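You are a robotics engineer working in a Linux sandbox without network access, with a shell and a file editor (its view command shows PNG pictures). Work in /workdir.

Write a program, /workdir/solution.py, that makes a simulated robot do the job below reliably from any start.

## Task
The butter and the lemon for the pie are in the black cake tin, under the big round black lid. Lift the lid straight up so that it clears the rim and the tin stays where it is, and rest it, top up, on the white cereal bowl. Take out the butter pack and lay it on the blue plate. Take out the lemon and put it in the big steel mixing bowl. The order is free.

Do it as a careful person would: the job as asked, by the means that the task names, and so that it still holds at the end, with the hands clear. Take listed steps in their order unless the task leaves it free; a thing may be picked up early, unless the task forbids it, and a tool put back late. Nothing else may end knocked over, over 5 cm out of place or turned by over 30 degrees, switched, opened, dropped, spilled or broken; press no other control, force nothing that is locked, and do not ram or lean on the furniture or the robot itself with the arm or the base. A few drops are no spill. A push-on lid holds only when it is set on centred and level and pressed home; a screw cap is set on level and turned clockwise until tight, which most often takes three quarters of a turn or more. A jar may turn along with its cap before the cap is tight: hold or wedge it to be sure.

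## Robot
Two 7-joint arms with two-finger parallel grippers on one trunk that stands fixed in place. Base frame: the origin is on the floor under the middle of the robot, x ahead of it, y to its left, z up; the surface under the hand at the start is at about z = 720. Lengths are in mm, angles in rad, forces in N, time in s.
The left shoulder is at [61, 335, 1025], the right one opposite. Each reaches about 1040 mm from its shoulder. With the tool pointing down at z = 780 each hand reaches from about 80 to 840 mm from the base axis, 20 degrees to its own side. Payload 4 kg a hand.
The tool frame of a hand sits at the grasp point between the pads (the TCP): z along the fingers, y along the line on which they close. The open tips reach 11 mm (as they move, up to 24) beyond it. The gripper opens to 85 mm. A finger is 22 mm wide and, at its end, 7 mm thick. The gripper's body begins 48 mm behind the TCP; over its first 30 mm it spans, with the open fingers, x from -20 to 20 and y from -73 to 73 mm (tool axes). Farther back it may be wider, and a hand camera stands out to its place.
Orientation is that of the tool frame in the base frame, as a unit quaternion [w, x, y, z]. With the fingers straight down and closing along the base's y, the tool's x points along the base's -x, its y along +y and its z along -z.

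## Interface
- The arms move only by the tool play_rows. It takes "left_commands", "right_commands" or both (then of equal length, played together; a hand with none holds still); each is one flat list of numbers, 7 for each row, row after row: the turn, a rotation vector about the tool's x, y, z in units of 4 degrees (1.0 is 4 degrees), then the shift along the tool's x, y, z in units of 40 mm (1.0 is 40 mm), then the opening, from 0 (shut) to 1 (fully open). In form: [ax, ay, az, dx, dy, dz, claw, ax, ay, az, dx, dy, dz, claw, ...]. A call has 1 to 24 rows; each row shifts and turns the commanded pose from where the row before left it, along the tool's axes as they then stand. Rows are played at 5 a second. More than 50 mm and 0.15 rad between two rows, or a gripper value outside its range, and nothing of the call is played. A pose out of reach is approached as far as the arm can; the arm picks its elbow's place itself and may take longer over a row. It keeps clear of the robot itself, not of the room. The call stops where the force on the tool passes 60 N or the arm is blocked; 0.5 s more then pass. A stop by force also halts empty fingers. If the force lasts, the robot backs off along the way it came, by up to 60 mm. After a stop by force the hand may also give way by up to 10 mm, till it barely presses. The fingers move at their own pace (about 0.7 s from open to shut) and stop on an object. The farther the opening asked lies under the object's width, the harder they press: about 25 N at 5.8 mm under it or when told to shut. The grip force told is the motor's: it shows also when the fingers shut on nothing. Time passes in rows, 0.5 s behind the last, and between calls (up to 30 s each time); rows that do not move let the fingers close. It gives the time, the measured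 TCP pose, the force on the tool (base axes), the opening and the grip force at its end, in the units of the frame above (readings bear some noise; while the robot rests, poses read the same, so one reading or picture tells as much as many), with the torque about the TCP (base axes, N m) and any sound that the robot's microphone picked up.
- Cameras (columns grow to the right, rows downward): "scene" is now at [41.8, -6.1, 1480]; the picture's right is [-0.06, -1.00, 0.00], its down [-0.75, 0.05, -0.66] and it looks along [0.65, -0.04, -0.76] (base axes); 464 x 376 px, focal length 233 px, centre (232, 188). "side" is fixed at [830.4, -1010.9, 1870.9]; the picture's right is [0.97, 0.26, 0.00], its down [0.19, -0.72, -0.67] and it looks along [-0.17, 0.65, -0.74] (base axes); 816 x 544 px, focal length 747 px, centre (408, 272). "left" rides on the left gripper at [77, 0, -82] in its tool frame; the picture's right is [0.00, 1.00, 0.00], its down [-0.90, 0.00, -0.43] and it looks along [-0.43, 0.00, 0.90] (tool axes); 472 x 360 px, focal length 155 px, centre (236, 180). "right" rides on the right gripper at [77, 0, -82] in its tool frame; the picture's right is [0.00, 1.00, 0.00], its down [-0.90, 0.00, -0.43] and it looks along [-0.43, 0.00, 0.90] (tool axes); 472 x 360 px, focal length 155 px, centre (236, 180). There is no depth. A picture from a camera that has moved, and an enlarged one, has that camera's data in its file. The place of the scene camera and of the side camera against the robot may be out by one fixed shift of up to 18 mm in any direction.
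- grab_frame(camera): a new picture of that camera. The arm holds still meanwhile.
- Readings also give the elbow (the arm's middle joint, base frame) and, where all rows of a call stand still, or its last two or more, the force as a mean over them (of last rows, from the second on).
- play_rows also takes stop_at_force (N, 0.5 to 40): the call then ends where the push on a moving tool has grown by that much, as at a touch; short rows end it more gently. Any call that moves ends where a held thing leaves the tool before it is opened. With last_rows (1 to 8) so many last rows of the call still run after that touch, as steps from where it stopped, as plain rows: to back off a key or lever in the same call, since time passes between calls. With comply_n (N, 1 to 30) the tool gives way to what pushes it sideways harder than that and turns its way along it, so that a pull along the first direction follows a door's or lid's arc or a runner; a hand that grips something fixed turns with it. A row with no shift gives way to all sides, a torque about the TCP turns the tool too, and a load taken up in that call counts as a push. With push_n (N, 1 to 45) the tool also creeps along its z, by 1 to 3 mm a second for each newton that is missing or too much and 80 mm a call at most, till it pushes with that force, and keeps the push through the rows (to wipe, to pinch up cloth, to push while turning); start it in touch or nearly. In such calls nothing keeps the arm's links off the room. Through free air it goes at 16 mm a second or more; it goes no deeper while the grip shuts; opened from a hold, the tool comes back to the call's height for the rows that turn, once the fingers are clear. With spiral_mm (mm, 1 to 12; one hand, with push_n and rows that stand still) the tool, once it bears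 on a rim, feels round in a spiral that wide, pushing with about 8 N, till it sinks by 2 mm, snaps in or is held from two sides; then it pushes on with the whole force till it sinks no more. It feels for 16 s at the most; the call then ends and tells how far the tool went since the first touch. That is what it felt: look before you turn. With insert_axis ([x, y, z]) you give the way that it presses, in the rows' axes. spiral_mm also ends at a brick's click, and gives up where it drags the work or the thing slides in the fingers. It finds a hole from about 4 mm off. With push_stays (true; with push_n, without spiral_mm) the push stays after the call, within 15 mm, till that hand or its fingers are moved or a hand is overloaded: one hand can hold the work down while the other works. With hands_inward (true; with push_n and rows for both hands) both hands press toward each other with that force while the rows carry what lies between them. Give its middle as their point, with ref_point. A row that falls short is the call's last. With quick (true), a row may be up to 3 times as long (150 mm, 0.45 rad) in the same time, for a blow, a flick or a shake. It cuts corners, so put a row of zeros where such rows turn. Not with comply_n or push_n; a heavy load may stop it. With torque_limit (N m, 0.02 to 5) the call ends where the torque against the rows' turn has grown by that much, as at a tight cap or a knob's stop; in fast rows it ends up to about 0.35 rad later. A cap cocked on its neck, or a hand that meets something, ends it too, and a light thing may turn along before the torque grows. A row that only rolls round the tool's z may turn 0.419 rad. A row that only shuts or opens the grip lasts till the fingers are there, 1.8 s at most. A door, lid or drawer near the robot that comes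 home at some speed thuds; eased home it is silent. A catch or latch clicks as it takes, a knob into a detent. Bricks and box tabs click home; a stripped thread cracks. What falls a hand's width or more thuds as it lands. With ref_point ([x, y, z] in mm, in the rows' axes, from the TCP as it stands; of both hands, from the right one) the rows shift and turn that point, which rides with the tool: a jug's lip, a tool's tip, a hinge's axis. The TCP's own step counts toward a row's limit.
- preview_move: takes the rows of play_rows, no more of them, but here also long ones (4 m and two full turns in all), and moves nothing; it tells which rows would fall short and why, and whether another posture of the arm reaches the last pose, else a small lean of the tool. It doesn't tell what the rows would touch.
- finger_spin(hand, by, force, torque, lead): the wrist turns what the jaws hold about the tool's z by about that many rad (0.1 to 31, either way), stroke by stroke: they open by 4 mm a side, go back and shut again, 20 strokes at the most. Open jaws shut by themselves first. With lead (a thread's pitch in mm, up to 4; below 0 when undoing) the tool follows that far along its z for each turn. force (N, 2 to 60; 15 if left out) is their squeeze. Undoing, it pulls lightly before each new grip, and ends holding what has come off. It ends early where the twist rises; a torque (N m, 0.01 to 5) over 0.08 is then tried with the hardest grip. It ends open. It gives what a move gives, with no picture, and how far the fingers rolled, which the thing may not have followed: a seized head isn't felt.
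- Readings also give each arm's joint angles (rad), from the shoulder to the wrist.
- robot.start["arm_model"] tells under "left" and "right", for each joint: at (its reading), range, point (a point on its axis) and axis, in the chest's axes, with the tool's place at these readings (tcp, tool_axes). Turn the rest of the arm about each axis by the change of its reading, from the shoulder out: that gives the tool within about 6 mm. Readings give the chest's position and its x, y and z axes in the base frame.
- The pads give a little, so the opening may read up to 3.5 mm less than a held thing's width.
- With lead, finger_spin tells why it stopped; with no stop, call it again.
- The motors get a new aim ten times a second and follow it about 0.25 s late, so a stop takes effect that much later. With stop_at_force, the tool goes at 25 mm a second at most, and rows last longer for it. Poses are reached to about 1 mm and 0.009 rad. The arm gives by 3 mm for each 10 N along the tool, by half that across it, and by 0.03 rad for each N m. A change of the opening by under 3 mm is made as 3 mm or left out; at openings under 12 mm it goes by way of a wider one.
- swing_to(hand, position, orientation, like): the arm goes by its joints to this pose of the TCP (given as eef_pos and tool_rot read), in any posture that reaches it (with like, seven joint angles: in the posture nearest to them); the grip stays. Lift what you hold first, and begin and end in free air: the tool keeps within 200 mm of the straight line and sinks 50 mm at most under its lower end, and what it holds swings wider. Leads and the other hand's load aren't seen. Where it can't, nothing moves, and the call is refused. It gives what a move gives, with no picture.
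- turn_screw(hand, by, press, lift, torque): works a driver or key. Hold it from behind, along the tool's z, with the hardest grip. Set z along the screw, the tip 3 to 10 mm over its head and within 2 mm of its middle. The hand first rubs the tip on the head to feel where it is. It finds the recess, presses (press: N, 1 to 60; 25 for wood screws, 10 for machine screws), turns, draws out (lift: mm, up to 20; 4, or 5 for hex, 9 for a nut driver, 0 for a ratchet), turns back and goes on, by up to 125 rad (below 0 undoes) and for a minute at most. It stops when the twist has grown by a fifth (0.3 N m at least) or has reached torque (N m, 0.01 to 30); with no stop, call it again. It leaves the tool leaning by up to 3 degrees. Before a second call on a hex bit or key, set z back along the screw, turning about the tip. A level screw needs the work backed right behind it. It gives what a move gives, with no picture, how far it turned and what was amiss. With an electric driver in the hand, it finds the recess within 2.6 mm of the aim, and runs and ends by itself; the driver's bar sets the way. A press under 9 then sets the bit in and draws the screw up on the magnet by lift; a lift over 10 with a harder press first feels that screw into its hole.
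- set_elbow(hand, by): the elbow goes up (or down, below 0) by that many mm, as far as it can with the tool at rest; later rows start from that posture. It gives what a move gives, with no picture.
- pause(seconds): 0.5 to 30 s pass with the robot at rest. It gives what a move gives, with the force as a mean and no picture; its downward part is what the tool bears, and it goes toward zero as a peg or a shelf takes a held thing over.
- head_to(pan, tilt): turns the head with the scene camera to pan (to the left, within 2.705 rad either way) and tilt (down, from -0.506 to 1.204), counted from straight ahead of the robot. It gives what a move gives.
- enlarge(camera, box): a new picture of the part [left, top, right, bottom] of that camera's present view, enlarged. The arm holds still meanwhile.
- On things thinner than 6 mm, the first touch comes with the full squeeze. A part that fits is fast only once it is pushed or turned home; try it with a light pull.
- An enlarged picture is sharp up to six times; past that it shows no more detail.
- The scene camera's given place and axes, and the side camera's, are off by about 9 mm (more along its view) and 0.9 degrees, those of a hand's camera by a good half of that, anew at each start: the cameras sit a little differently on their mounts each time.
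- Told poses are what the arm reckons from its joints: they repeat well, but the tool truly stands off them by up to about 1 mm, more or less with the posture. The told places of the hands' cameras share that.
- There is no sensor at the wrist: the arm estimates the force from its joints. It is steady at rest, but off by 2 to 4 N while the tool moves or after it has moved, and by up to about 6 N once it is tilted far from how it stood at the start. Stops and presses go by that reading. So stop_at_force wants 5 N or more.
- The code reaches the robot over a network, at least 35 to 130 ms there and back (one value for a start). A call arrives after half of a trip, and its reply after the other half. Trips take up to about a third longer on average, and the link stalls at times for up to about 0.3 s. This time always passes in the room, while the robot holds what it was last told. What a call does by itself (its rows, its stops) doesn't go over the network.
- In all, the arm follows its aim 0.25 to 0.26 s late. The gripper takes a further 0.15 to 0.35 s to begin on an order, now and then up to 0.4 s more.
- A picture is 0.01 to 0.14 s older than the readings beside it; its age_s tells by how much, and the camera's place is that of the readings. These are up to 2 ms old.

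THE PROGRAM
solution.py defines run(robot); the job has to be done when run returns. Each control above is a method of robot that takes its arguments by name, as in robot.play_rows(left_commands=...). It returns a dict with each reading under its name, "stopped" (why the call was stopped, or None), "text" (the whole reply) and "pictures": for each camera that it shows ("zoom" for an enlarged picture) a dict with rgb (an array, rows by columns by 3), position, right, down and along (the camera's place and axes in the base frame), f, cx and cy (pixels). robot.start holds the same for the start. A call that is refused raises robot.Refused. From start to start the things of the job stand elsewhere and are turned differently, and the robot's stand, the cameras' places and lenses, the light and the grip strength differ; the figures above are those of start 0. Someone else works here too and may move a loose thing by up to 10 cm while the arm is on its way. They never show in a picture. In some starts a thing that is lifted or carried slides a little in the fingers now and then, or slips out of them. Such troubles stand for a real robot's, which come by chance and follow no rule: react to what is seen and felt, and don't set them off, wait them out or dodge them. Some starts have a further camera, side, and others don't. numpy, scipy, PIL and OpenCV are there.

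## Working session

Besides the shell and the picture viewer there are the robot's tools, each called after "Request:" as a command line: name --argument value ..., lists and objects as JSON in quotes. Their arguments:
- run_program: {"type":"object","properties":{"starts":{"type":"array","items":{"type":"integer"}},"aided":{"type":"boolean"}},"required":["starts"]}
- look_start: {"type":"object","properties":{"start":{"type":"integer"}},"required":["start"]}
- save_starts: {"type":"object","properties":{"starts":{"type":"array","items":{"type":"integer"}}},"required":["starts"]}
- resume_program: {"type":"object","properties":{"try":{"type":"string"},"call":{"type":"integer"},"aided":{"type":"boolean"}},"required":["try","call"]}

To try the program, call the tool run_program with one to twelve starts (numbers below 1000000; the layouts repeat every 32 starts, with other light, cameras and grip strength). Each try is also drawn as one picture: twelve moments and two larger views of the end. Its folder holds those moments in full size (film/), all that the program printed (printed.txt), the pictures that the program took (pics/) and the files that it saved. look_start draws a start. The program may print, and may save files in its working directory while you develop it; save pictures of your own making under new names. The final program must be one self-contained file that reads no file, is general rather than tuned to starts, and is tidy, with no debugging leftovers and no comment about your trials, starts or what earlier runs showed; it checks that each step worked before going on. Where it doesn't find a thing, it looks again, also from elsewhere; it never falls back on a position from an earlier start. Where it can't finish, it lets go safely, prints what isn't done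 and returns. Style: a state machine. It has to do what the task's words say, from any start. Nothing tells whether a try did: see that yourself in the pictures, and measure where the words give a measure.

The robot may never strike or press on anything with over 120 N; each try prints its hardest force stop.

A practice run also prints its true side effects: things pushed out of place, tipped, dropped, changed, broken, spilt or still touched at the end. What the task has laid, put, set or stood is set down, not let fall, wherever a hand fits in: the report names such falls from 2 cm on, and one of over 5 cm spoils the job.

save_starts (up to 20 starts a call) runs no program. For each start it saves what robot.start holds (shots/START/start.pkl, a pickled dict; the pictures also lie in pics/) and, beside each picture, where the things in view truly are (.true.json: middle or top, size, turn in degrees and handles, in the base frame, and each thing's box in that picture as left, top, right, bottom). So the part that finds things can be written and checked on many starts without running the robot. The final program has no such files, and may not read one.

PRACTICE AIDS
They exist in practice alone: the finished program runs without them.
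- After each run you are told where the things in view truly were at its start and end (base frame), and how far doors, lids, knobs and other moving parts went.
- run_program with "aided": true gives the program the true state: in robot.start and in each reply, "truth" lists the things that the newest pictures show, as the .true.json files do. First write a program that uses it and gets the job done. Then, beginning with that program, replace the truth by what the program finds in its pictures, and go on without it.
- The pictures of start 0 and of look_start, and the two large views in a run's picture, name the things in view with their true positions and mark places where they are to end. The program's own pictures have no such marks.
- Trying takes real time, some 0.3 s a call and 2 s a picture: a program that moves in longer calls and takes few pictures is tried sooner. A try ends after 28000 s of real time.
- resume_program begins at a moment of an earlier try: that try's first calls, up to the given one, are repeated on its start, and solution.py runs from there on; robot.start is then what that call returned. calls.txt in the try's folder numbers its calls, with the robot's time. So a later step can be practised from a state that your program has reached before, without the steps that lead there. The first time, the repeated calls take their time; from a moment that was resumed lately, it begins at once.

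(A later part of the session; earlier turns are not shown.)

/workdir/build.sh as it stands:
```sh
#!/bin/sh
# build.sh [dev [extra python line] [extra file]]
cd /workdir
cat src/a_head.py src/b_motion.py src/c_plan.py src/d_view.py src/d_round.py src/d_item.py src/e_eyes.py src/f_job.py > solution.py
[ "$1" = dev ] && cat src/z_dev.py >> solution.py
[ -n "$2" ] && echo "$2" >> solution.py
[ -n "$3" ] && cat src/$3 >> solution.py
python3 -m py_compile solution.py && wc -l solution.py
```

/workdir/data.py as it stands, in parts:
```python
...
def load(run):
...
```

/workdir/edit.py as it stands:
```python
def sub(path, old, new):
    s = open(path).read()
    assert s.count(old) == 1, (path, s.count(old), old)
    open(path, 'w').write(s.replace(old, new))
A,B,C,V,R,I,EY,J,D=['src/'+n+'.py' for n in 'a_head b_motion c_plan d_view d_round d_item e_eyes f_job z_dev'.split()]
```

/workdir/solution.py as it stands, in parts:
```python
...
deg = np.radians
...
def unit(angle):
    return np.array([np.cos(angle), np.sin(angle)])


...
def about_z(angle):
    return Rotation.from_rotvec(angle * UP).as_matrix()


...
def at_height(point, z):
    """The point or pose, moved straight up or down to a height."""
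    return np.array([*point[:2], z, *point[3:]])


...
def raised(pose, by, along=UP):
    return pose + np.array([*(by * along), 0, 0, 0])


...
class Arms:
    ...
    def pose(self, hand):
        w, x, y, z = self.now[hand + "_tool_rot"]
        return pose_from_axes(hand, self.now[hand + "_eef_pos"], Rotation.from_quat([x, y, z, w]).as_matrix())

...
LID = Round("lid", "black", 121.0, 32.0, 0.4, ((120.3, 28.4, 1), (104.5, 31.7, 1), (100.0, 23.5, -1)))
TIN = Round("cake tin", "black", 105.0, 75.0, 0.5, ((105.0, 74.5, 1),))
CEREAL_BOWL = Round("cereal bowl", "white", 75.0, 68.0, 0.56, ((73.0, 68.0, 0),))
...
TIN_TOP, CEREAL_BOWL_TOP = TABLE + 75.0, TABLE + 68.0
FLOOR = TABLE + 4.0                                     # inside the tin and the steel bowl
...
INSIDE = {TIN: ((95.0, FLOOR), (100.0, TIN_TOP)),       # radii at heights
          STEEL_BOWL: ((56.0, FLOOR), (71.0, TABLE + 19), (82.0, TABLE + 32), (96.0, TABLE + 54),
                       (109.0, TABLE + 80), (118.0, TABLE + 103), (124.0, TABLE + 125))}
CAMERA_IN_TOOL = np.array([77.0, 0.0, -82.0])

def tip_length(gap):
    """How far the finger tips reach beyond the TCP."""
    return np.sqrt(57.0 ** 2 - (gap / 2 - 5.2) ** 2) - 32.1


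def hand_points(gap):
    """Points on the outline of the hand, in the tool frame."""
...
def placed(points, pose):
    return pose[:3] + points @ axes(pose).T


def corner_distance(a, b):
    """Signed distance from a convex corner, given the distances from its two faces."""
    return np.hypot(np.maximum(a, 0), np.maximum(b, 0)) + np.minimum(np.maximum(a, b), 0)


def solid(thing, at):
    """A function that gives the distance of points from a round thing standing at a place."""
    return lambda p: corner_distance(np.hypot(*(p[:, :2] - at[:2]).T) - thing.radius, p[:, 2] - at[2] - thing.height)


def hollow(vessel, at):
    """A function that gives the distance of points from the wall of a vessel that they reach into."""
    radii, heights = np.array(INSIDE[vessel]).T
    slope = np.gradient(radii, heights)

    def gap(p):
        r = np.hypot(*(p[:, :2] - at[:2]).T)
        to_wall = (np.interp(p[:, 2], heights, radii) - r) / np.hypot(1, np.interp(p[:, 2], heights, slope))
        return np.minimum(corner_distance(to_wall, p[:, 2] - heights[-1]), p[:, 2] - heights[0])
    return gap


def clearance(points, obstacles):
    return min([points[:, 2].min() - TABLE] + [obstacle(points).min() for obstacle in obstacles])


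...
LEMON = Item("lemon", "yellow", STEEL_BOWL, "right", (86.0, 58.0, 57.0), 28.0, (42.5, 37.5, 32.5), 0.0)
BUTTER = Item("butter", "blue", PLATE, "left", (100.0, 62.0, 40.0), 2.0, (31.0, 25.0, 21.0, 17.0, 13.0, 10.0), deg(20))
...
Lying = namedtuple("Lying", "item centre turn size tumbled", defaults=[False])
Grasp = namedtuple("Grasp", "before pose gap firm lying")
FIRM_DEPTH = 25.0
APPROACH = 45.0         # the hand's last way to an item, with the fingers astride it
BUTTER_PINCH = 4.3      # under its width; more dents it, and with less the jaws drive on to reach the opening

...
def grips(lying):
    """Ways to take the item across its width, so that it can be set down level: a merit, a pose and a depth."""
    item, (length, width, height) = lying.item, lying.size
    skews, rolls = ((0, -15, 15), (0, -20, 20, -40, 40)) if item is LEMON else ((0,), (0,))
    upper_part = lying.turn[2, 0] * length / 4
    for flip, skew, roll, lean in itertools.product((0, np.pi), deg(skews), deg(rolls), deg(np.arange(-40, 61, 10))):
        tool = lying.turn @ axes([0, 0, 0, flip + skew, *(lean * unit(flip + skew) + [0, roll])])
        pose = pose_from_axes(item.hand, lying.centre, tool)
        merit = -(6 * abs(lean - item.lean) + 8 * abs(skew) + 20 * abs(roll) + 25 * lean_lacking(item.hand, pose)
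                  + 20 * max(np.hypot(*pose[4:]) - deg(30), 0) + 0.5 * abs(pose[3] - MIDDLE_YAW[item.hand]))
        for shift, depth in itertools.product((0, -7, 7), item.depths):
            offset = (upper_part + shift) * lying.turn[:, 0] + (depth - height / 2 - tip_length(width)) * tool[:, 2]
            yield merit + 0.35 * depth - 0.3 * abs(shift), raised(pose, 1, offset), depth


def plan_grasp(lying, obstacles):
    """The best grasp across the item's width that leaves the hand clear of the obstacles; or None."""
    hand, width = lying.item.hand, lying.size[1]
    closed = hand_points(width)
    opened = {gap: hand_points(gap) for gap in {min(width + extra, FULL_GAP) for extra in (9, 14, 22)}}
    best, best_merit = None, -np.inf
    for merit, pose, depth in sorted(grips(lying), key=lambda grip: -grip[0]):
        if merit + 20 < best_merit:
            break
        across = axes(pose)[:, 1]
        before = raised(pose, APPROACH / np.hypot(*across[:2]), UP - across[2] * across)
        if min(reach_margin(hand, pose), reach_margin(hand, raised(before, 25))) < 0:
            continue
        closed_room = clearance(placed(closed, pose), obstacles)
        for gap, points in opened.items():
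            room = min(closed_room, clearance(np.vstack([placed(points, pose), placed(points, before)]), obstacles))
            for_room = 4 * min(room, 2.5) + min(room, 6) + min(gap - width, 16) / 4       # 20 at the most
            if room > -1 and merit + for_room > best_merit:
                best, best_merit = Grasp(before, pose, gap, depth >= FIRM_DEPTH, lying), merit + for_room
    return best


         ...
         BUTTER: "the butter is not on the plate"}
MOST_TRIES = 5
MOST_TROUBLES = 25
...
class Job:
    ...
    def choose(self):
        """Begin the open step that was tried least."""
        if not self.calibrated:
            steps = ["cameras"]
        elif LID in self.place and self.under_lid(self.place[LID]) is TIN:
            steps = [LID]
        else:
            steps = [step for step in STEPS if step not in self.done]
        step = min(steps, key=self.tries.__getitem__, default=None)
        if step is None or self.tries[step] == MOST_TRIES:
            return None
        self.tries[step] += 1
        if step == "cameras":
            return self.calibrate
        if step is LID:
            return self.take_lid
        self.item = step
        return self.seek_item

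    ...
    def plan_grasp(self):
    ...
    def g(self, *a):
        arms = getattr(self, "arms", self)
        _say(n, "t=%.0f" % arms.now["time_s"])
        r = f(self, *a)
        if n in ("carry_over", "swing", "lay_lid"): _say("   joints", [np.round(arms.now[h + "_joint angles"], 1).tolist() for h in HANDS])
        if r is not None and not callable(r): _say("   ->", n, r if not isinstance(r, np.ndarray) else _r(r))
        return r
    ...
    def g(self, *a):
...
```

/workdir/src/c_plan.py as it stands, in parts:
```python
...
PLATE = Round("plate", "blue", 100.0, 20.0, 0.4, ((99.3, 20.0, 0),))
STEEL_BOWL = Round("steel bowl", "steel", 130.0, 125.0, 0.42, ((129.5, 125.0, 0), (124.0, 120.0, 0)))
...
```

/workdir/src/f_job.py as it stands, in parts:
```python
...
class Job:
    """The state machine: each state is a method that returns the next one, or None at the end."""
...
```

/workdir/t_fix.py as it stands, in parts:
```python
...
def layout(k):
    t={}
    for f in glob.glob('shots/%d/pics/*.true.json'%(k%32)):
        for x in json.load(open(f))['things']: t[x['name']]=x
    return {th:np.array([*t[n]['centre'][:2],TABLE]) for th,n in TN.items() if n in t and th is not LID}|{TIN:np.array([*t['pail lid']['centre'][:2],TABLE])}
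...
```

View /workdir/runs/057_start107/film.png

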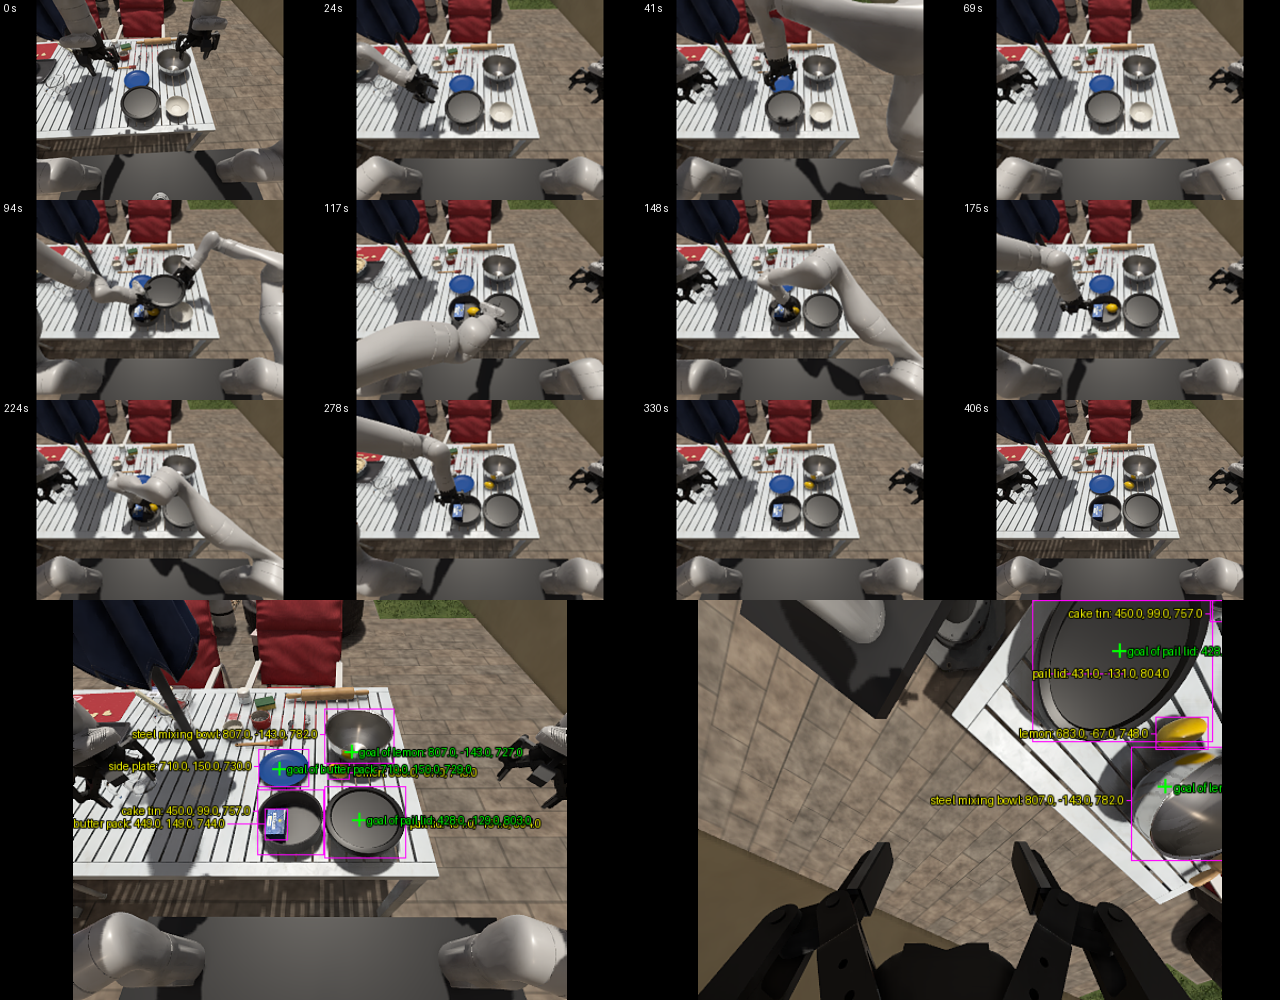

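```bash
cd /workdir && cut -c1-230 runs/057_start95/dev.txt | sed -n '150,260p' | grep -v "^feasible\|-> feasible\|joints"; grep -n "TRUE\|INJ\|item right\|grasp" runs/057_start74/dev.txt | cut -c1-150 | head -40
```

```text
   follow True {} [('left', [548.9, 190.7, 777.5], [0.1, -0.4, -1.2], [0.6, 0.5, -2.5], 60.3, 9.5)] None
   follow True {'stop_at_force': 12} [('left', [548.4, 149.9, 779.2], [-0.4, 0.2, 0.5], [0.5, 0.0, -1.9], 60.3, 9.9)] None
   follow False {'stop_at_force': 6} [('left', [549.2, 149.6, 773.6], [0.4, -0.1, 3.9], [2.0, -1.2, -1.1], 60.3, 10.2)] stopped in row 5 (left hand): the force on the tool changed by as much as was asked; the commanded pose now li
   follow True {} [('left', [549.3, 149.5, 773.7], [0.1, -0.1, 0.1], [1.8, -1.1, 2.1], 82.0, 0.1)] None
   TRUE  {'name': 'butter pack', 'centre': [550.0, 149.0, 744.0], 'size': [100.0, 62.0, 40.0], 'yaw': 0.0, 'tilt': 0, 'foot_top_z': [724.0, 764.0]}
   find left cake tin ([549.0, 149.6, 720.0], 0.0, 0.92)
   item left lemon None
   item left butter ([548.2, 149.3, 744.0], 0, [0.0, 0.0, 1.0], 62.0)
   print left 0.89 ([549.2, 149.3, 745.5], 0, [-0.0, 0.06, 1.0], 62.0)
take_item t=242
   grasp (100.0, 62.0, 40.0) ([545.6, 149.3, 751.3], [360.1, 20.0, 0.1], 84.0, True, [0.0, 0.0, 7.7])
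   TRUE  {'name': 'butter pack', 'centre': [550.0, 149.0, 744.0], 'size': [100.0, 62.0, 40.0], 'yaw': 0.0, 'tilt': 0, 'foot_top_z': [724.0, 764.0]}
   find left cake tin ([548.3, 149.7, 720.0], 0.0, 0.75)
   item left butter ([547.5, 149.1, 744.0], 1, [0.0, 0.0, 1.0], 62.0)
   print left 0.89 ([549.4, 150.4, 745.2], 0, [-0.03, 0.01, 1.0], 62.0)
   grasp (100.0, 62.0, 40.0) ([544.9, 149.1, 751.3], [360.6, 20.0, 0.2], 84.0, True, [0.0, 0.0, 7.7])
   follow True {} [('left', [545.0, 148.3, 850.4], [0.1, -0.8, 0.1], [-0.5, 0.2, -0.4], 82.5, 0.0)] None
   follow True {} [('left', [544.8, 150.1, 851.5], [-0.1, 1.0, 0.2], [-0.3, -0.7, -0.3], 82.5, 0.1)] None
   follow True {'stop_at_force': 12} [('left', [544.4, 148.7, 795.9], [-0.5, -0.4, -0.4], [-0.5, -0.1, 0.0], 82.0, 0.0)] None
   follow True {'stop_at_force': 12} [('left', [544.8, 148.9, 750.8], [-0.1, -0.2, -0.5], [0.3, 1.2, 0.9], 82.0, 0.0)] None
   follow True {} [('left', [544.7, 149.1, 751.1], [-0.1, 0.2, 0.3], [0.5, 0.0, 0.7], 60.3, 11.9)] None
INJECTED move put_item ['plate'] [81.7, -31.9, 0.0]
put_item t=258
   TRUE  {'name': 'butter pack', 'centre': [551.0, 149.0, 913.0], 'size': [100.0, 62.0, 40.0], 'yaw': 0.0, 'tilt': 0, 'foot_top_z': [893.0, 933.0]}
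   find left plate ([808.6, 199.9, 720.0], 0.0, 0.86)
   TRUE  {'name': 'butter pack', 'centre': [812.0, 199.0, 914.0], 'size': [100.0, 62.0, 40.0], 'yaw': -10.0, 'tilt': 0, 'foot_top_z': [893.0, 934.0]}
   find left plate None
   find scene plate ([807.7, 200.0, 720.0], -1.0, 0.87)
   follow True {'stop_at_force': 8} [('left', [806.0, 200.2, 803.0], [-0.0, -0.1, -0.3], [0.8, 0.1, -1.4], 60.3, 11.6)] None
   TRUE  {'name': 'butter pack', 'centre': [812.0, 199.0, 796.0], 'size': [100.0, 62.0, 40.0], 'yaw': -11.0, 'tilt': 0, 'foot_top_z': [776.0, 816.0]}
   find left plate ([808.4, 199.5, 720.0], 0.0, 0.53)
   follow True {'stop_at_force': 8} [('left', [805.5, 201.3, 773.4], [-0.5, 1.0, 0.1], [0.8, -0.7, -4.0], 60.3, 11.2)] None
   follow False {'stop_at_force': 6} [('left', [806.6, 200.3, 753.5], [0.6, -0.0, 3.2], [0.2, 0.4, -1.7], 60.3, 11.8)] stopped in row 11 (left hand): the force on the tool changed by as much as was asked; the commanded pose now li
   follow True {} [('left', [806.5, 199.4, 753.6], [-0.1, -0.9, 0.1], [-0.2, 0.6, -0.8], 82.7, 0.1)] None
leave_item t=279
   TRUE  {'name': 'butter pack', 'centre': [812.0, 199.0, 746.0], 'size': [100.0, 62.0, 40.0], 'yaw': -10.0, 'tilt': 0, 'foot_top_z': [726.0, 766.0]}
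shows_in_goal t=282
   print left 0.93 ([811.6, 200.0, 747.4], -10, [-0.02, -0.01, 1.0], 62.0)
   -> shows_in_goal True
seek_item t=290
   TRUE  {'name': 'lemon', 'centre': [823.0, -92.0, 748.0], 'corners': [[857.0, -61.0, 749.0], [805.0, -69.0, 746.0], [794.0, -118.0, 748.0], [837.0, -117.0, 750.0]], 'top_z': 777.0}
   find right cake tin None
   item right butter None
   item right lemon ([824.4, -92.6, 748.5], 37, [0.0, 0.0, 1.0], 58.0)
take_item t=295
   grasp (86.0, 58.0, 57.0) ([807.0, -96.5, 758.8], [21.9, 49.1, -1.1], 80.0, True, [5.0, -2.6, 19.9])
   TRUE  {'name': 'lemon', 'centre': [823.0, -92.0, 748.0], 'corners': [[857.0, -61.0, 749.0], [805.0, -69.0, 746.0], [794.0, -118.0, 748.0], [837.0, -117.0, 750.0]], 'top_z': 777.0}
   find right cake tin None
   item right lemon ([825.1, -91.7, 748.5], 40, [0.0, 0.0, 1.0], 58.0)
   grasp (86.0, 58.0, 57.0) None
let_go t=303
survey t=304
   find scene lid ([556.1, -107.7, 795.0], -6.4, 0.88)
   find scene plate ([807.7, 199.9, 720.0], -2.5, 0.86)
   find scene steel bowl ([959.5, -174.5, 720.0], -2.5, 0.76)
   find scene cake tin ([549.2, 149.4, 720.0], -6.0, 0.79)
shows_in_goal t=313
   print scene 0.94 ([797.3, 197.1, 757.1], -10, [0.01, 0.01, 1.0], 62.0)
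   -> shows_in_goal True
seek_item t=313
   TRUE  {'name': 'lemon', 'centre': [823.0, -92.0, 748.0], 'corners': [[857.0, -61.0, 749.0], [805.0, -69.0, 746.0], [794.0, -118.0, 748.0], [837.0, -117.0, 750.0]], 'top_z': 777.0}
   find right cake tin None
   item right butter None
   item right lemon ([824.1, -92.0, 748.5], 35, [0.0, 0.0, 1.0], 58.0)
take_item t=320
   grasp (86.0, 58.0, 57.0) ([806.6, -95.4, 758.8], [20.4, 49.1, -2.4], 80.0, True, [5.0, -2.6, 19.9])
   TRUE  {'name': 'lemon', 'centre': [823.0, -92.0, 748.0], 'corners': [[857.0, -61.0, 749.0], [805.0, -69.0, 746.0], [794.0, -118.0, 748.0], [837.0, -117.0, 750.0]], 'top_z': 777.0}
   find right cake tin None
   item right lemon ([825.3, -91.4, 748.5], 38, [0.0, 0.0, 1.0], 58.0)
   grasp (86.0, 58.0, 57.0) ([807.9, -95.9, 758.8], [23.5, 49.1, 0.3], 67.0, True, [5.0, -2.6, 19.9])
   follow True {} [('right', [803.6, -83.2, 858.7], [-0.6, -0.2, -0.1], [-0.9, 0.8, 0.0], 67.2, 0.0)] None
   follow True {'stop_at_force': 12} [('right', [804.7, -83.2, 801.6], [0.5, -0.2, -0.1], [-1.3, 0.8, -0.4], 67.2, 0.1)] None
   follow True {'stop_at_force': 12} [('right', [808.2, -95.8, 758.9], [0.3, 0.1, 0.1], [-2.3, 2.7, 0.2], 67.2, 0.3)] None
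   follow True {} [('right', [807.6, -95.5, 760.1], [-0.6, 0.3, 1.2], [-2.9, 1.4, 2.8], 52.8, 28.9)] None
INJECTED move put_item ['steel bowl'] [-38.5, -53.4, 0.0]
put_item t=339
   TRUE  {'name': 'lemon', 'centre': [826.0, -95.0, 906.0], 'corners': [[858.0, -103.0, 908.0], [863.0, -67.0, 907.0], [793.0, -89.0, 905.0], [800.0, -123.0, 906.0]], 'top_z': 936.0}
   find right steel bowl ([956.2, -175.0, 720.0], 0.0, 0.65)
INJECTED drop in row 3 of 18 hand [714.7, 14.5, 920.1]
let_go t=349
   follow True {} [('right', [715.5, 13.9, 919.9], [1.1, -0.9, 0.0], [-2.0, 0.6, -0.9], 85.3, 0.1)] None
survey t=352
   find scene lid ([551.8, -125.7, 795.0], -6.3, 0.88)
   find scene plate ([807.5, 199.7, 720.0], -3.2, 0.86)
   find scene steel bowl ([958.8, -173.8, 720.0], -1.6, 0.79)
   find scene cake tin ([548.8, 149.2, 720.0], -4.6, 0.78)
shows_in_goal t=360
   print scene 0.94 ([797.1, 197.0, 757.4], -10, [0.01, 0.01, 1.0], 62.0)
   -> shows_in_goal True
seek_item t=360
   TRUE  {'name': 'lemon', 'centre': [707.0, 1.0, 748.0], 'corners': [[736.0, 0.0, 744.0], [706.0, 48.0, 747.0], [679.0, 1.0, 744.0], [709.0, -37.0, 749.0]], 'top_z': 776.0}
   find right cake tin None
   item right butter None
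   item right lemon ([706.8, 2.7, 748.5], 96, [0.0, 0.0, 1.0], 58.0)
take_item t=368
   grasp (86.0, 58.0, 57.0) ([706.9, 1.7, 754.1], [95.9, -1.0, 9.9], 80.0, True, [0.0, -0.0, 5.7])
   TRUE  {'name': 'lemon', 'centre': [707.0, 1.0, 748.0], 'corners': [[736.0, 0.0, 744.0], [706.0, 48.0, 747.0], [679.0, 1.0, 744.0], [709.0, -37.0, 749.0]], 'top_z': 776.0}
   find right cake tin None
   item right lemon ([705.5, 4.2, 748.5], 91, [0.0, 0.0, 1.0], 58.0)
   grasp (86.0, 58.0, 57.0) ([705.6, 3.2, 754.1], [91.1, -0.2, 10.0], 80.0, True, [0.0, -0.0, 5.7])
   follow True {'stop_at_force': 12} [('right', [705.1, 3.1, 798.4], [-0.5, -0.1, -0.7], [-0.6, 1.6, 0.1], 80.4, 0.1)] None
   follow True {'stop_at_force': 12} [('right', [706.4, 3.1, 754.8], [0.8, -0.1, 0.7], [-1.6, 0.9, 0.4], 80.4, 0.0)] None
   follow True {} [('right', [706.6, 3.1, 756.5], [0.2, 0.0, 1.7], [-2.3, 0.5, 2.5], 51.7, 28.6)] None
INJECTED move put_item ['steel bowl'] [-32.8, -73.6, 0.0]
put_item t=383
31:INJECTED move take_lid ['lid', 'cake tin'] [-52.5, 6.9, 0.0]
72:INJECTED move lay_lid ['cereal bowl'] [-78.1, -25.9, 0.0]
103:INJECTED move seek_item ['cake tin'] [23.7, 69.5, 0.0]
105:   TRUE  {'name': 'lemon', 'centre': [497.0, 46.0, 752.0], 'corners': [[526.0, 39.0, 754.0], [497.0, 92.0, 753.0], [469.0, 48.0, 750.0], [497.0, 7
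107:   item right butter ([499.9, 141.3, 744.0], 1, [0.0, 0.0, 1.0], 62.0)
108:   item right lemon ([493.4, 44.9, 752.5], 85, [0.0, 0.0, 1.0], 58.0)
110:   grasp (86.0, 58.0, 57.0) ([493.6, 46.8, 757.9], [84.8, -1.8, -19.9], 80.0, True, [-0.0, 0.0, 5.7])
111:   TRUE  {'name': 'lemon', 'centre': [497.0, 46.0, 752.0], 'corners': [[526.0, 39.0, 754.0], [497.0, 92.0, 753.0], [469.0, 48.0, 750.0], [497.0, 7
113:   item right lemon ([495.3, 45.6, 752.5], 85, [0.0, 0.0, 1.0], 58.0)
114:   grasp (86.0, 58.0, 57.0) ([495.4, 46.6, 758.1], [84.9, -0.9, -10.0], 72.0, True, [-0.0, -0.0, 5.7])
118:INJECTED move put_item ['steel bowl'] [-65.7, -44.4, 0.0]
120:   TRUE  {'name': 'lemon', 'centre': [496.0, 45.0, 911.0], 'corners': [[518.0, 72.0, 910.0], [497.0, 92.0, 912.0], [476.0, 15.0, 913.0], [507.0, 1
123:INJECTED drop in row 0 of 24 hand [549.2, 28.7, 918.9]
133:INJECTED move seek_item ['cake tin'] [-48.0, -62.8, 0.0]
135:   TRUE  {'name': 'butter pack', 'centre': [500.0, 141.0, 744.0], 'size': [100.0, 62.0, 40.0], 'yaw': -1.0, 'tilt': 0, 'foot_top_z': [724.0, 764.0
140:   grasp (100.0, 62.0, 40.0) ([500.4, 142.5, 772.7], [355.9, 0.0, 0.0], 76.0, False, [-0.0, 0.0, 28.7])
141:   TRUE  {'name': 'butter pack', 'centre': [500.0, 141.0, 744.0], 'size': [100.0, 62.0, 40.0], 'yaw': -1.0, 'tilt': 0, 'foot_top_z': [724.0, 764.0
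145:   grasp (100.0, 62.0, 40.0) ([500.1, 141.2, 772.7], [358.4, 0.0, 0.0], 76.0, False, [0.0, 0.0, 28.7])
150:INJECTED move put_item ['plate'] [59.3, 56.0, 0.0]
152:   TRUE  {'name': 'butter pack', 'centre': [500.0, 140.0, 890.0], 'size': [100.0, 62.0, 40.0], 'yaw': -1.0, 'tilt': 0, 'foot_top_z': [870.0, 910.0
154:   TRUE  {'name': 'butter pack', 'centre': [712.0, 378.0, 892.0], 'size': [100.0, 62.0, 40.0], 'yaw': -1.0, 'tilt': 12, 'foot_top_z': [861.0, 923.
157:   TRUE  {'name': 'butter pack', 'centre': [710.0, 378.0, 795.0], 'size': [100.0, 62.0, 40.0], 'yaw': 0.0, 'tilt': 12, 'foot_top_z': [765.0, 825.0
163:   TRUE  {'name': 'butter pack', 'centre': [708.0, 378.0, 746.0], 'size': [100.0, 62.0, 40.0], 'yaw': 0.0, 'tilt': 0, 'foot_top_z': [726.0, 766.0]
170:   TRUE  {'name': 'lemon', 'centre': [466.0, 65.0, 753.0], 'corners': [[495.0, 66.0, 752.0], [453.0, 101.0, 755.0], [437.0, 59.0, 753.0], [482.0, 
172:   item right butter None
173:   item right lemon ([465.8, 63.2, 752.5], 111, [0.0, 0.0, 1.0], 58.0)
175:   grasp (86.0, 58.0, 57.0) ([469.3, 64.5, 762.5], [95.9, -18.7, -7.1], 67.0, True, [0.0, -0.0, 10.7])
176:   TRUE  {'name': 'lemon', 'centre': [466.0, 65.0, 753.0], 'corners': [[495.0, 66.0, 752.0], [453.0, 101.0, 755.0], [437.0, 59.0, 753.0], [482.0, 
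178:   item right lemon ([463.6, 61.6, 752.5], 109, [0.0, 0.0, 1.0], 58.0)
179:   grasp (86.0, 58.0, 57.0) ([468.5, 65.9, 766.8], [93.6, -18.3, -16.4], 72.0, True, [0.0, 0.0, 15.7])
184:INJECTED move put_item ['steel bowl'] [49.8, 63.7, 0.0]
186:   TRUE  {'name': 'lemon', 'centre': [464.0, 65.0, 904.0], 'corners': [[478.0, 21.0, 901.0], [479.0, 95.0, 904.0], [442.0, 94.0, 904.0], [452.0, 3
189:INJECTED drop in row 3 of 24 hand [561.8, 31.1, 919.5]
203:   TRUE  {'name': 'lemon', 'centre': [499.0, 40.0, 753.0], 'corners': [[526.0, 50.0, 752.0], [484.0, 83.0, 744.0], [473.0, 27.0, 755.0], [514.0, 5
205:   item right butter None
206:   item right lemon ([498.3, 40.1, 752.5], 101, [0.0, 0.0, 1.0], 58.0)
208:   grasp (86.0, 58.0, 57.0) ([498.4, 42.1, 757.9], [86.3, -1.3, -20.0], 80.0, True, [-0.0, -0.0, 5.7])
209:   TRUE  {'name': 'lemon', 'centre': [499.0, 40.0, 753.0], 'corners': [[526.0, 50.0, 752.0], [484.0, 83.0, 744.0], [473.0, 27.0, 755.0], [514.0, 5
211:   item right lemon ([497.5, 41.1, 752.5], 108, [0.0, 0.0, 1.0], 58.0)
212:   grasp (86.0, 58.0, 57.0) ([497.3, 44.0, 757.4], [93.1, 1.6, -30.0], 80.0, True, [-0.0, 0.0, 5.7])
```

```bash
cd /workdir && python3 - <<'E'
from edit import *
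sub(C,'''def solid(thing, at):
    """A function that gives the distance of points from a round thing standing at a place."""
    return lambda p: corner_distance(np.hypot(*(p[:, :2] - at[:2]).T) - thing.radius, p[:, 2] - at[2] - thing.height)


def hollow(vessel, at):
    """A function that gives the distance of points from the wall of a vessel that they reach into."""
    radii, heights = np.array(INSIDE[vessel]).T
    slope = np.gradient(radii, heights)

    def gap(p):
        r = np.hypot(*(p[:, :2] - at[:2]).T)
        to_wall = (np.interp(p[:, 2], heights, radii) - r) / np.hypot(1, np.interp(p[:, 2], heights, slope))
        return np.minimum(corner_distance(to_wall, p[:, 2] - heights[-1]), p[:, 2] - heights[0])
    return gap
''','''def within_wall(vessel, at, points):
    """How far the points lie within the inner face of a vessel's wall."""
    radii, heights = np.array(INSIDE[vessel]).T
    radius, slope = (np.interp(points[:, 2], heights, values) for values in (radii, np.gradient(radii, heights)))
    return (radius - np.hypot(*(points - at)[:, :2].T)) / np.hypot(1, slope)


def solid(thing, at):
    """A function that gives the distance of points from a round thing standing at a place."""
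    def gap(p):
        aside = -within_wall(thing, at, p) - WALL if thing in INSIDE else np.hypot(*(p - at)[:, :2].T) - thing.radius
        return corner_distance(aside, p[:, 2] - at[2] - thing.height)
    return gap


def hollow(vessel, at):
    """A function that gives the distance of points from the wall and floor of a vessel that they reach into."""
    return lambda p: np.minimum(corner_distance(within_wall(vessel, at, p), p[:, 2] - at[2] - vessel.height),
                                p[:, 2] - FLOOR)
''')
sub(C,'''CAMERA_IN_TOOL = ''','''WALL = 6.0                                              # their thickness, with the rim
CAMERA_IN_TOOL = ''')
sub(C,'''            offset = (upper_part + shift) * lying.turn[:, 0] + (depth - height / 2 - tip_length(width)) * tool[:, 2]
            yield merit + 0.35 * depth - 0.3 * abs(shift), raised(pose, 1, offset), depth
''','''            tips = (upper_part + shift) * lying.turn[:, 0] + (depth - height / 2) * tool[:, 2]      # from its middle
            if abs(tips @ lying.turn[:, 0]) < length / 2 - 8:
                yield (merit + 0.35 * depth - 0.3 * abs(shift), raised(pose, 1, tips - tip_length(width) * tool[:, 2]),
                       depth)
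''')
sub(C,'''            if room > -1 and merit + for_room > best_merit:
''','''            if room > -NUDGE and merit + for_room > best_merit:
''')
sub(C,'''BUTTER_PINCH = 4.3 ''','''NUDGE = 6.0             # where there is no other way, the hand may ease a thing aside by so much
BUTTER_PINCH = 4.3 ''')
sub(J,'MOST_TRIES = 5','MOST_TRIES = 6')
sub(J,'''        """Begin the open step that was tried least."""''','''        """Begin an open step; they take turns, with two tries at a time."""''')
sub(J,'key=self.tries.__getitem__,','key=lambda step: self.tries[step] // 2,')
E
./build.sh; awk 'length>120{print FILENAME": "FNR": "length}' solution.py; python3 t_lean.py | cut -c1-150 | head -8
cat > t_g2.py <<'E'
exec(open('t_fix.py').read().split("if __name__")[0])
import time
def d(g,obs):
    if g is None: return None
    room=clearance(np.vstack([placed(hand_points(g.gap),g.pose),placed(hand_points(g.gap),g.before)]),obs)
    return 'tcp %s yaw %3.0f lean %s firm %d gap %.0f room %.1f'%(np.round(g.pose[:3]),np.degrees(g.pose[3]),np.round(np.degrees(g.pose[4:])),g.firm,g.gap,room)
P=layout(107); lid=solid(LID,at_height(P[CEREAL_BOWL],CEREAL_BOWL_TOP))
obs=[solid(t,a) for t,a in P.items() if t is not TIN]+[hollow(TIN,P[TIN]),lid]
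for off in (42,45,47,50,52,54,56):
  for ang in (90,):
    t=time.time()
    print(off,ang,d(plan_grasp(Lying(BUTTER,at_height(P[TIN],744)+[*(off*unit(deg(ang))),0],about_z(deg(ang-90)),BUTTER.size),obs),obs),round(time.time()-t,1))
for ang in range(0,360,30):
    print(50,ang,d(plan_grasp(Lying(BUTTER,at_height(P[TIN],744)+[*(50*unit(deg(ang))),0],about_z(deg(ang-90)),BUTTER.size),obs),obs))
for ang in range(0,360,45):
    print('lemon wall',ang,d(plan_grasp(Lying(LEMON,at_height(P[TIN],752)+[*(64*unit(deg(ang))),0],about_z(deg(ang-90)),LEMON.size),obs),obs))
obs=[solid(t,a) for t,a in P.items()]+[lid]
for yaw in (0,30,64,80,120,150):
    t=time.time(); print('lemon',yaw,d(plan_grasp(Lying(LEMON,np.array([684,-66,748.5]),about_z(deg(yaw)),LEMON.size),obs),obs),round(time.time()-t,1))
E
python3 t_g2.py
```

```text
1502 solution.py
runs/031_start48 off 43 yaw 358 lean   0 firm 0 gap 76 -> yaw 358 lean  20 firm 1 gap 84 | lay yaw 350 lean [20. -3.] wrist-pole 367
runs/032_start35 off 41 yaw 360 lean   0 firm 0 gap 76 -> yaw 360 lean  10 firm 1 gap 84 | lay yaw 360 lean [10.  0.] wrist-pole 308
runs/032_start43 off 42 yaw 360 lean   0 firm 0 gap 76 -> yaw 360 lean  20 firm 1 gap 84 | lay yaw 340 lean [19. -7.] wrist-pole 376
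runs/032_start52 off 42 yaw 361 lean   0 firm 0 gap 76 -> yaw 361 lean  20 firm 1 gap 84 | lay yaw 350 lean [20. -3.] wrist-pole 350
runs/032_start56 None
runs/036_start67 off 44 yaw 361 lean   0 firm 0 gap 71 -> yaw 361 lean  10 firm 1 gap 84 | lay yaw 360 lean [10.  0.] wrist-pole 308
runs/036_start73 off 43 yaw 360 lean   0 firm 0 gap 76 -> yaw 360 lean  20 firm 1 gap 84 | lay yaw 350 lean [20. -3.] wrist-pole 329
runs/036_start75 off 42 yaw 360 lean   0 firm 0 gap 76 -> yaw 360 lean  20 firm 1 gap 84 | lay yaw 340 lean [19. -7.] wrist-pole 376
42 90 tcp [450. 142. 773.] yaw 360 lean [0. 0.] firm 0 gap 76 room 4.1 0.1
45 90 tcp [450. 145. 773.] yaw 360 lean [0. 0.] firm 0 gap 71 room 3.4 0.1
47 90 tcp [450. 147. 773.] yaw 360 lean [0. 0.] firm 0 gap 71 room 1.4 0.1
50 90 tcp [450. 150. 773.] yaw 360 lean [0. 0.] firm 0 gap 71 room -1.5 0.1
52 90 tcp [450. 152. 773.] yaw 360 lean [0. 0.] firm 0 gap 71 room -3.5 0.1
54 90 tcp [450. 154. 773.] yaw 360 lean [0. 0.] firm 0 gap 71 room -5.5 0.1
56 90 None 0.1
50 0 tcp [500. 100. 773.] yaw 270 lean [0. 0.] firm 0 gap 71 room -1.5
50 30 tcp [493. 125. 773.] yaw 300 lean [0. 0.] firm 0 gap 71 room -1.5
50 60 tcp [475. 143. 773.] yaw 330 lean [0. 0.] firm 0 gap 71 room -1.5
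50 90 tcp [450. 150. 773.] yaw 360 lean [0. 0.] firm 0 gap 71 room -1.5
50 120 tcp [425. 143. 773.] yaw 390 lean [0. 0.] firm 0 gap 71 room -1.5
50 150 tcp [407. 125. 773.] yaw 240 lean [0. 0.] firm 0 gap 71 room -1.5
50 180 tcp [400. 100. 773.] yaw 270 lean [0. 0.] firm 0 gap 71 room -1.5
50 210 tcp [407.  75. 773.] yaw 300 lean [0. 0.] firm 0 gap 71 room -1.5
50 240 tcp [425.  57. 773.] yaw 330 lean [0. 0.] firm 0 gap 71 room -1.5
50 270 None
50 300 tcp [475.  57. 773.] yaw 390 lean [0. 0.] firm 0 gap 71 room -1.5
50 330 tcp [493.  75. 773.] yaw 240 lean [0. 0.] firm 0 gap 71 room -1.5
lemon wall 0 tcp [504. 100. 764.] yaw  90 lean [40.  0.] firm 1 gap 67 room 0.4
lemon wall 45 tcp [488. 138. 764.] yaw -45 lean [28. 28.] firm 1 gap 67 room 0.4
lemon wall 90 tcp [450. 154. 764.] yaw   0 lean [ 0. 40.] firm 1 gap 67 room 0.4
lemon wall 135 tcp [412. 138. 764.] yaw  45 lean [-28.  28.] firm 1 gap 67 room 0.4
lemon wall 180 tcp [396. 100. 764.] yaw  90 lean [-40.   0.] firm 1 gap 67 room 0.4
lemon wall 225 tcp [414.  58. 764.] yaw 120 lean [-38. -11.] firm 1 gap 67 room -1.4
lemon wall 270 tcp [450.  46. 764.] yaw   0 lean [ -0. -40.] firm 1 gap 67 room 0.4
lemon wall 315 tcp [488.  62. 764.] yaw  45 lean [ 28. -28.] firm 1 gap 67 room 0.4
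lemon 0 tcp [681. -65. 753.] yaw -15 lean [29. -8.] firm 1 gap 80 room 10.9 0.0
lemon 30 tcp [673. -67. 758.] yaw  15 lean [ 29. -12.] firm 1 gap 72 room 3.4 0.3
lemon 64 tcp [676. -59. 760.] yaw  79 lean [ 34. -27.] firm 1 gap 67 room -1.3 0.8
lemon 80 tcp [681. -53. 757.] yaw  95 lean [ 22. -33.] firm 1 gap 67 room 2.6 0.7
lemon 120 tcp [682. -64. 753.] yaw -45 lean [ 21. -21.] firm 1 gap 80 room 12.7 0.0
lemon 150 tcp [682. -65. 754.] yaw -30 lean [ 17. -10.] firm 1 gap 80 room 9.3 0.0
```

```bash
cd /workdir && grep -n " 23[0-9]\.\| 24[0-9]\." runs/057_start107/calls.txt; cat > mkres.py <<'E'
# mkres.py run done... : writes src/z_res.py, which presets the job's state for a resumed try
import sys,pickle,numpy as np
exec(open('t_fix.py').read().split("if __name__")[0])
run=sys.argv[1]; m=pickle.load(open('runs/'+run+'/mounts.pkl','rb')); P=layout(int(run.split('start')[1]))
N={TIN:'TIN',PLATE:'PLATE',CEREAL_BOWL:'CEREAL_BOWL',STEEL_BOWL:'STEEL_BOWL'}
open('src/z_res.py','w').write('''
_ji2 = Job.__init__
def _init2(self, robot):
    _ji2(self, robot)
    for k, v in %r.items(): self.eyes.mounts[k][:] = v
    self.calibrated = True
    self.place.update({%s})
    self.done = {%s}
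Job.__init__ = _init2
'''%({k:np.round(v,5).tolist() for k,v in m.items()},', '.join('%s: np.array(%s)'%(N[t],a.tolist()) for t,a in P.items()),', '.join(sys.argv[2:])))
E
python3 mkres.py 057_start107 LID && ./build.sh dev 'pass' z_res.py
```

```text
145:145 230.2 s pause
146:146 230.3 s grab_frame
147:147 234.2 s play_rows
148:148 235.3 s pause
149:149 236.1 s play_rows
150:150 236.2 s preview_move
151:151 240.4 s play_rows
152:152 240.5 s enlarge
153:153 245.0 s play_rows
154:154 248.2 s play_rows
155:155 249.3 s pause
156:156 249.4 s grab_frame
1585 solution.py
```

Request:
resume_program --try "057_start107" --call 151 --aided true

```text
start 107: the program ran to its end; ended at 442 s after 118 calls; force stops 0; side effects: none; picture: runs/058_start107/film.png
truly, at the start (base frame, mm): pail lid middle [450.0, 100.0, 811.0], turned -90.0 degrees; cereal bowl middle [428.0, -129.0, 754.0], turned 142.0 degrees; side plate middle [710.0, 150.0, 730.0], turned -90.0 degrees; steel mixing bowl middle [806.0, -142.0, 782.0], turned -30.0 degrees; cake tin middle [450.0, 100.0, 757.0], turned -90.0 degrees
truly, at the end (base frame, mm): pail lid middle [431.0, -131.0, 804.0], turned -27.0 degrees; cereal bowl middle [428.0, -129.0, 754.0], turned 143.0 degrees; butter pack middle [448.0, 155.0, 744.0], turned 3.0 degrees; side plate middle [710.0, 150.0, 730.0], turned -90.0 degrees; lemon middle [819.0, -142.0, 752.0]; steel mixing bowl middle [806.0, -142.0, 782.0], turned -30.0 degrees; cake tin middle [450.0, 104.0, 757.0], turned -89.0 degrees
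take_item: a hand met something on its way: stopped in row 3 (left hand): the force on the tool changed by as much as was asked; the commanded pose now lies on the row's line, as far along as the tool got
take_item: the hand cannot get round the butter
take_item: the hand cannot get round the butter
take_item: the hand cannot get round the butter
take_item: the hand cannot get round the butter
take_item: the hand cannot get round the butter
Not done: the butter is not on the plate.
```

```bash
cd /workdir && cut -c1-250 runs/058_start107/dev.txt | grep -v "^feasible\|-> feasible\|joints\|find scene" | head -90; ls runs/058_start107/pics | grep left.png
```

```text
survey t=244
seek_item t=246
   TRUE  {'name': 'lemon', 'centre': [558.0, -262.0, 748.0], 'corners': [[597.0, -259.0, 749.0], [558.0, -233.0, 744.0], [512.0, -264.0, 747.0], [560.0, -290.0, 744.0]], 'top_z': 776.0}
   find right cake tin ([451.2, 103.5, 720.0], 0.0, 0.86)
   item right butter ([448.6, 155.8, 744.0], 3, [0.0, 0.0, 1.0], 62.0)
   item right lemon None
   TRUE  {'name': 'lemon', 'centre': [558.0, -262.0, 748.0], 'corners': [[597.0, -259.0, 749.0], [558.0, -233.0, 744.0], [512.0, -264.0, 747.0], [560.0, -290.0, 744.0]], 'top_z': 776.0}
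   find right steel bowl ([807.5, -143.5, 720.0], 0.0, 0.83)
   item right butter None
   item right lemon None
   item scene lemon ([564.0, -267.6, 748.5], 0, [0.0, 0.0, 1.0], 58.0)
   TRUE  {'name': 'lemon', 'centre': [558.0, -262.0, 748.0], 'corners': [[597.0, -259.0, 749.0], [558.0, -233.0, 744.0], [512.0, -264.0, 747.0], [560.0, -290.0, 744.0]], 'top_z': 776.0}
   find right cake tin None
   item right butter None
   item right lemon ([558.4, -264.2, 748.5], 6, [0.0, 0.0, 1.0], 58.0)
take_item t=266
   grasp (86.0, 58.0, 57.0) ([559.3, -264.1, 754.1], [6.1, -9.9, -1.1], 80.0, True, [-0.0, 0.0, 5.7])
   TRUE  {'name': 'lemon', 'centre': [558.0, -262.0, 748.0], 'corners': [[597.0, -259.0, 749.0], [558.0, -233.0, 744.0], [512.0, -264.0, 747.0], [560.0, -290.0, 744.0]], 'top_z': 776.0}
   find right cake tin None
   item right lemon ([556.4, -262.5, 748.5], 6, [0.0, 0.0, 1.0], 58.0)
   grasp (86.0, 58.0, 57.0) ([557.4, -262.4, 754.1], [5.6, -10.0, -1.0], 80.0, True, [0.0, 0.0, 5.7])
   follow True {} [('right', [557.9, -262.6, 854.5], [0.5, -0.2, 0.0], [0.1, -1.6, -1.6], 80.4, 0.0)] None
   follow True {'stop_at_force': 12} [('right', [557.2, -261.5, 798.7], [-0.2, 0.9, -0.4], [-0.7, -0.3, -1.4], 80.4, 0.2)] None
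   follow True {'stop_at_force': 12} [('right', [557.5, -261.9, 753.9], [0.1, 0.5, -0.2], [-1.2, -2.4, -0.5], 80.4, 0.0)] None
   follow True {} [('right', [557.6, -261.7, 755.9], [0.1, 0.2, 2.0], [-1.2, -2.4, 2.2], 51.7, 28.2)] None
put_item t=282
   TRUE  {'name': 'lemon', 'centre': [558.0, -263.0, 910.0], 'corners': [[590.0, -277.0, 910.0], [585.0, -240.0, 911.0], [522.0, -252.0, 910.0], [526.0, -281.0, 906.0]], 'top_z': 938.0}
   find right steel bowl None
   TRUE  {'name': 'lemon', 'centre': [789.0, -150.0, 912.0], 'corners': [[821.0, -162.0, 915.0], [812.0, -123.0, 916.0], [755.0, -140.0, 908.0], [763.0, -173.0, 906.0]], 'top_z': 943.0}
   find right steel bowl ([807.0, -142.1, 720.0], 0.0, 0.61)
   follow True {'stop_at_force': 8} [('right', [806.2, -144.2, 810.9], [-0.3, -0.5, 0.5], [-0.7, -1.4, -2.3], 51.2, 26.9)] None
   TRUE  {'name': 'lemon', 'centre': [810.0, -145.0, 803.0], 'corners': [[842.0, -157.0, 806.0], [832.0, -118.0, 807.0], [776.0, -135.0, 798.0], [784.0, -169.0, 797.0]], 'top_z': 834.0}
   find right steel bowl None
   follow True {'stop_at_force': 8} [('right', [808.5, -143.5, 781.2], [2.0, 0.2, 0.8], [0.1, -1.9, -3.3], 51.2, 27.3)] None
   follow True {'stop_at_force': 6} [('right', [806.8, -143.7, 760.6], [0.3, 0.0, 3.2], [0.1, -1.9, 2.4], 51.7, 27.5)] None
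   follow True {} [('right', [806.4, -143.8, 760.9], [-0.4, -0.1, 0.3], [0.6, -2.0, -1.7], 63.6, 0.1)] None
leave_item t=306
   TRUE  {'name': 'lemon', 'centre': [819.0, -142.0, 752.0], 'corners': [[857.0, -135.0, 753.0], [816.0, -113.0, 748.0], [774.0, -149.0, 751.0], [824.0, -170.0, 748.0]], 'top_z': 780.0}
shows_in_goal t=309
   -> shows_in_goal True
seek_item t=314
   TRUE  {'name': 'butter pack', 'centre': [448.0, 155.0, 744.0], 'size': [100.0, 62.0, 40.0], 'yaw': 3.0, 'tilt': 0, 'foot_top_z': [724.0, 764.0]}
   find left cake tin ([449.6, 104.2, 720.0], 0.0, 0.82)
   item left lemon None
   item left butter ([446.4, 157.6, 744.0], 4, [0.0, 0.0, 1.0], 62.0)
take_item t=322
   grasp (100.0, 62.0, 40.0) ([446.4, 157.6, 772.7], [364.2, 0.0, 0.0], 71.0, False, [0.0, 0.0, 28.7])
   TRUE  {'name': 'butter pack', 'centre': [448.0, 155.0, 744.0], 'size': [100.0, 62.0, 40.0], 'yaw': 3.0, 'tilt': 0, 'foot_top_z': [724.0, 764.0]}
   find left cake tin ([449.6, 103.8, 720.0], 0.0, 0.72)
   item left butter ([447.5, 156.0, 744.0], 3, [0.0, 0.0, 1.0], 62.0)
   print left 0.84 ([446.8, 157.9, 744.8], 4, [-0.01, -0.01, 1.0], 62.0)
   grasp (100.0, 62.0, 40.0) ([447.5, 156.0, 772.7], [363.4, 0.0, 0.0], 71.0, False, [0.0, 0.0, 28.7])
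   follow True {} [('left', [447.7, 156.4, 872.9], [0.2, 0.4, -0.3], [-0.2, -0.2, 0.2], 71.3, 0.0)] None
   follow True {'stop_at_force': 12} [('left', [446.9, 156.1, 817.7], [-0.6, 0.1, -0.0], [0.5, 0.1, 0.4], 71.3, 0.0)] None
   follow False {'stop_at_force': 12} [('left', [447.5, 155.8, 802.1], [0.0, -0.2, 29.4], [0.1, -0.9, 1.9], 71.5, 0.9)] stopped in row 3 (left hand): the force on the tool changed by as much as was asked; the commanded pose now lies on the row's line
let_go t=332
survey t=333
shows_in_goal t=341
   -> shows_in_goal True
seek_item t=341
   TRUE  {'name': 'butter pack', 'centre': [448.0, 155.0, 744.0], 'size': [100.0, 62.0, 40.0], 'yaw': 3.0, 'tilt': 0, 'foot_top_z': [724.0, 764.0]}
   find left cake tin ([449.4, 103.5, 720.0], 0.0, 0.87)
   item left lemon None
   item left butter ([446.0, 158.5, 744.0], 5, [0.0, 0.0, 1.0], 62.0)
   print left 0.96 ([446.0, 157.6, 743.8], 4, [0.0, 0.0, 1.0], 62.0)
take_item t=350
   grasp (100.0, 62.0, 40.0) None
let_go t=350
survey t=352
shows_in_goal t=358
   -> shows_in_goal True
seek_item t=358
   TRUE  {'name': 'butter pack', 'centre': [448.0, 155.0, 744.0], 'size': [100.0, 62.0, 40.0], 'yaw': 3.0, 'tilt': 0, 'foot_top_z': [724.0, 764.0]}
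   find left cake tin ([449.5, 103.3, 720.0], 0.0, 0.89)
   item left lemon None
   item left butter ([445.7, 158.1, 744.0], 5, [0.0, 0.0, 1.0], 62.0)
   print left 0.96 ([446.3, 156.6, 744.8], 4, [-0.01, 0.05, 1.0], 62.0)
take_item t=367
   grasp (100.0, 62.0, 40.0) None
let_go t=367
survey t=369
shows_in_goal t=376
   -> shows_in_goal True
seek_item t=376
   TRUE  {'name': 'butter pack', 'centre': [448.0, 155.0, 744.0], 'size': [100.0, 62.0, 40.0], 'yaw': 3.0, 'tilt': 0, 'foot_top_z': [724.0, 764.0]}
   find left cake tin ([449.4, 103.1, 720.0], 0.0, 0.85)
   item left lemon None
   item left butter ([445.7, 158.1, 744.0], 6, [0.0, 0.0, 1.0], 62.0)
   print left 0.96 ([446.1, 156.6, 744.6], 4, [-0.01, 0.04, 1.0], 62.0)
take_item t=385
234_left.png
238_left.png
254_left.png
264_left.png
275_left.png
286_left.png
297_left.png
304_left.png
```

```bash
cd /workdir && python3 - <<'E'
from edit import *
sub(C,'''            if room > -NUDGE and merit + for_room > best_merit:
                best, best_merit = Grasp(before, pose, gap, depth >= FIRM_DEPTH, lying), merit + for_room
    return best
''','''            if room > -NUDGE and merit + for_room > best_merit:
                # In a tight place the hand comes in at a slant, so that a finger bears on a wall and not on its rim.
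                slant = (gap - width) / 4 / depth if room < 1.5 else 0.0
                start = max((raised(before, side * slant * APPROACH, across) for side in (-1, 1)),
                            key=lambda start: clearance(placed(points, (start + pose) / 2), obstacles))
                best, best_merit = Grasp(start, pose, gap, depth >= FIRM_DEPTH, lying), merit + for_room
    return best
''')
sub(C,'NUDGE = 6.0             #','NUDGE = 10.0            #')
E
./build.sh; awk 'length>120{print FILENAME": "FNR": "length}' solution.py; grep -n " 31[0-9]\." runs/058_start107/calls.txt;  python3 mkres.py 057_start107 LID LEMON && ./build.sh dev 'pass' z_res.py
```

```text
1506 solution.py
195:195 314.4 s play_rows
196:196 317.6 s play_rows
1589 solution.py
```

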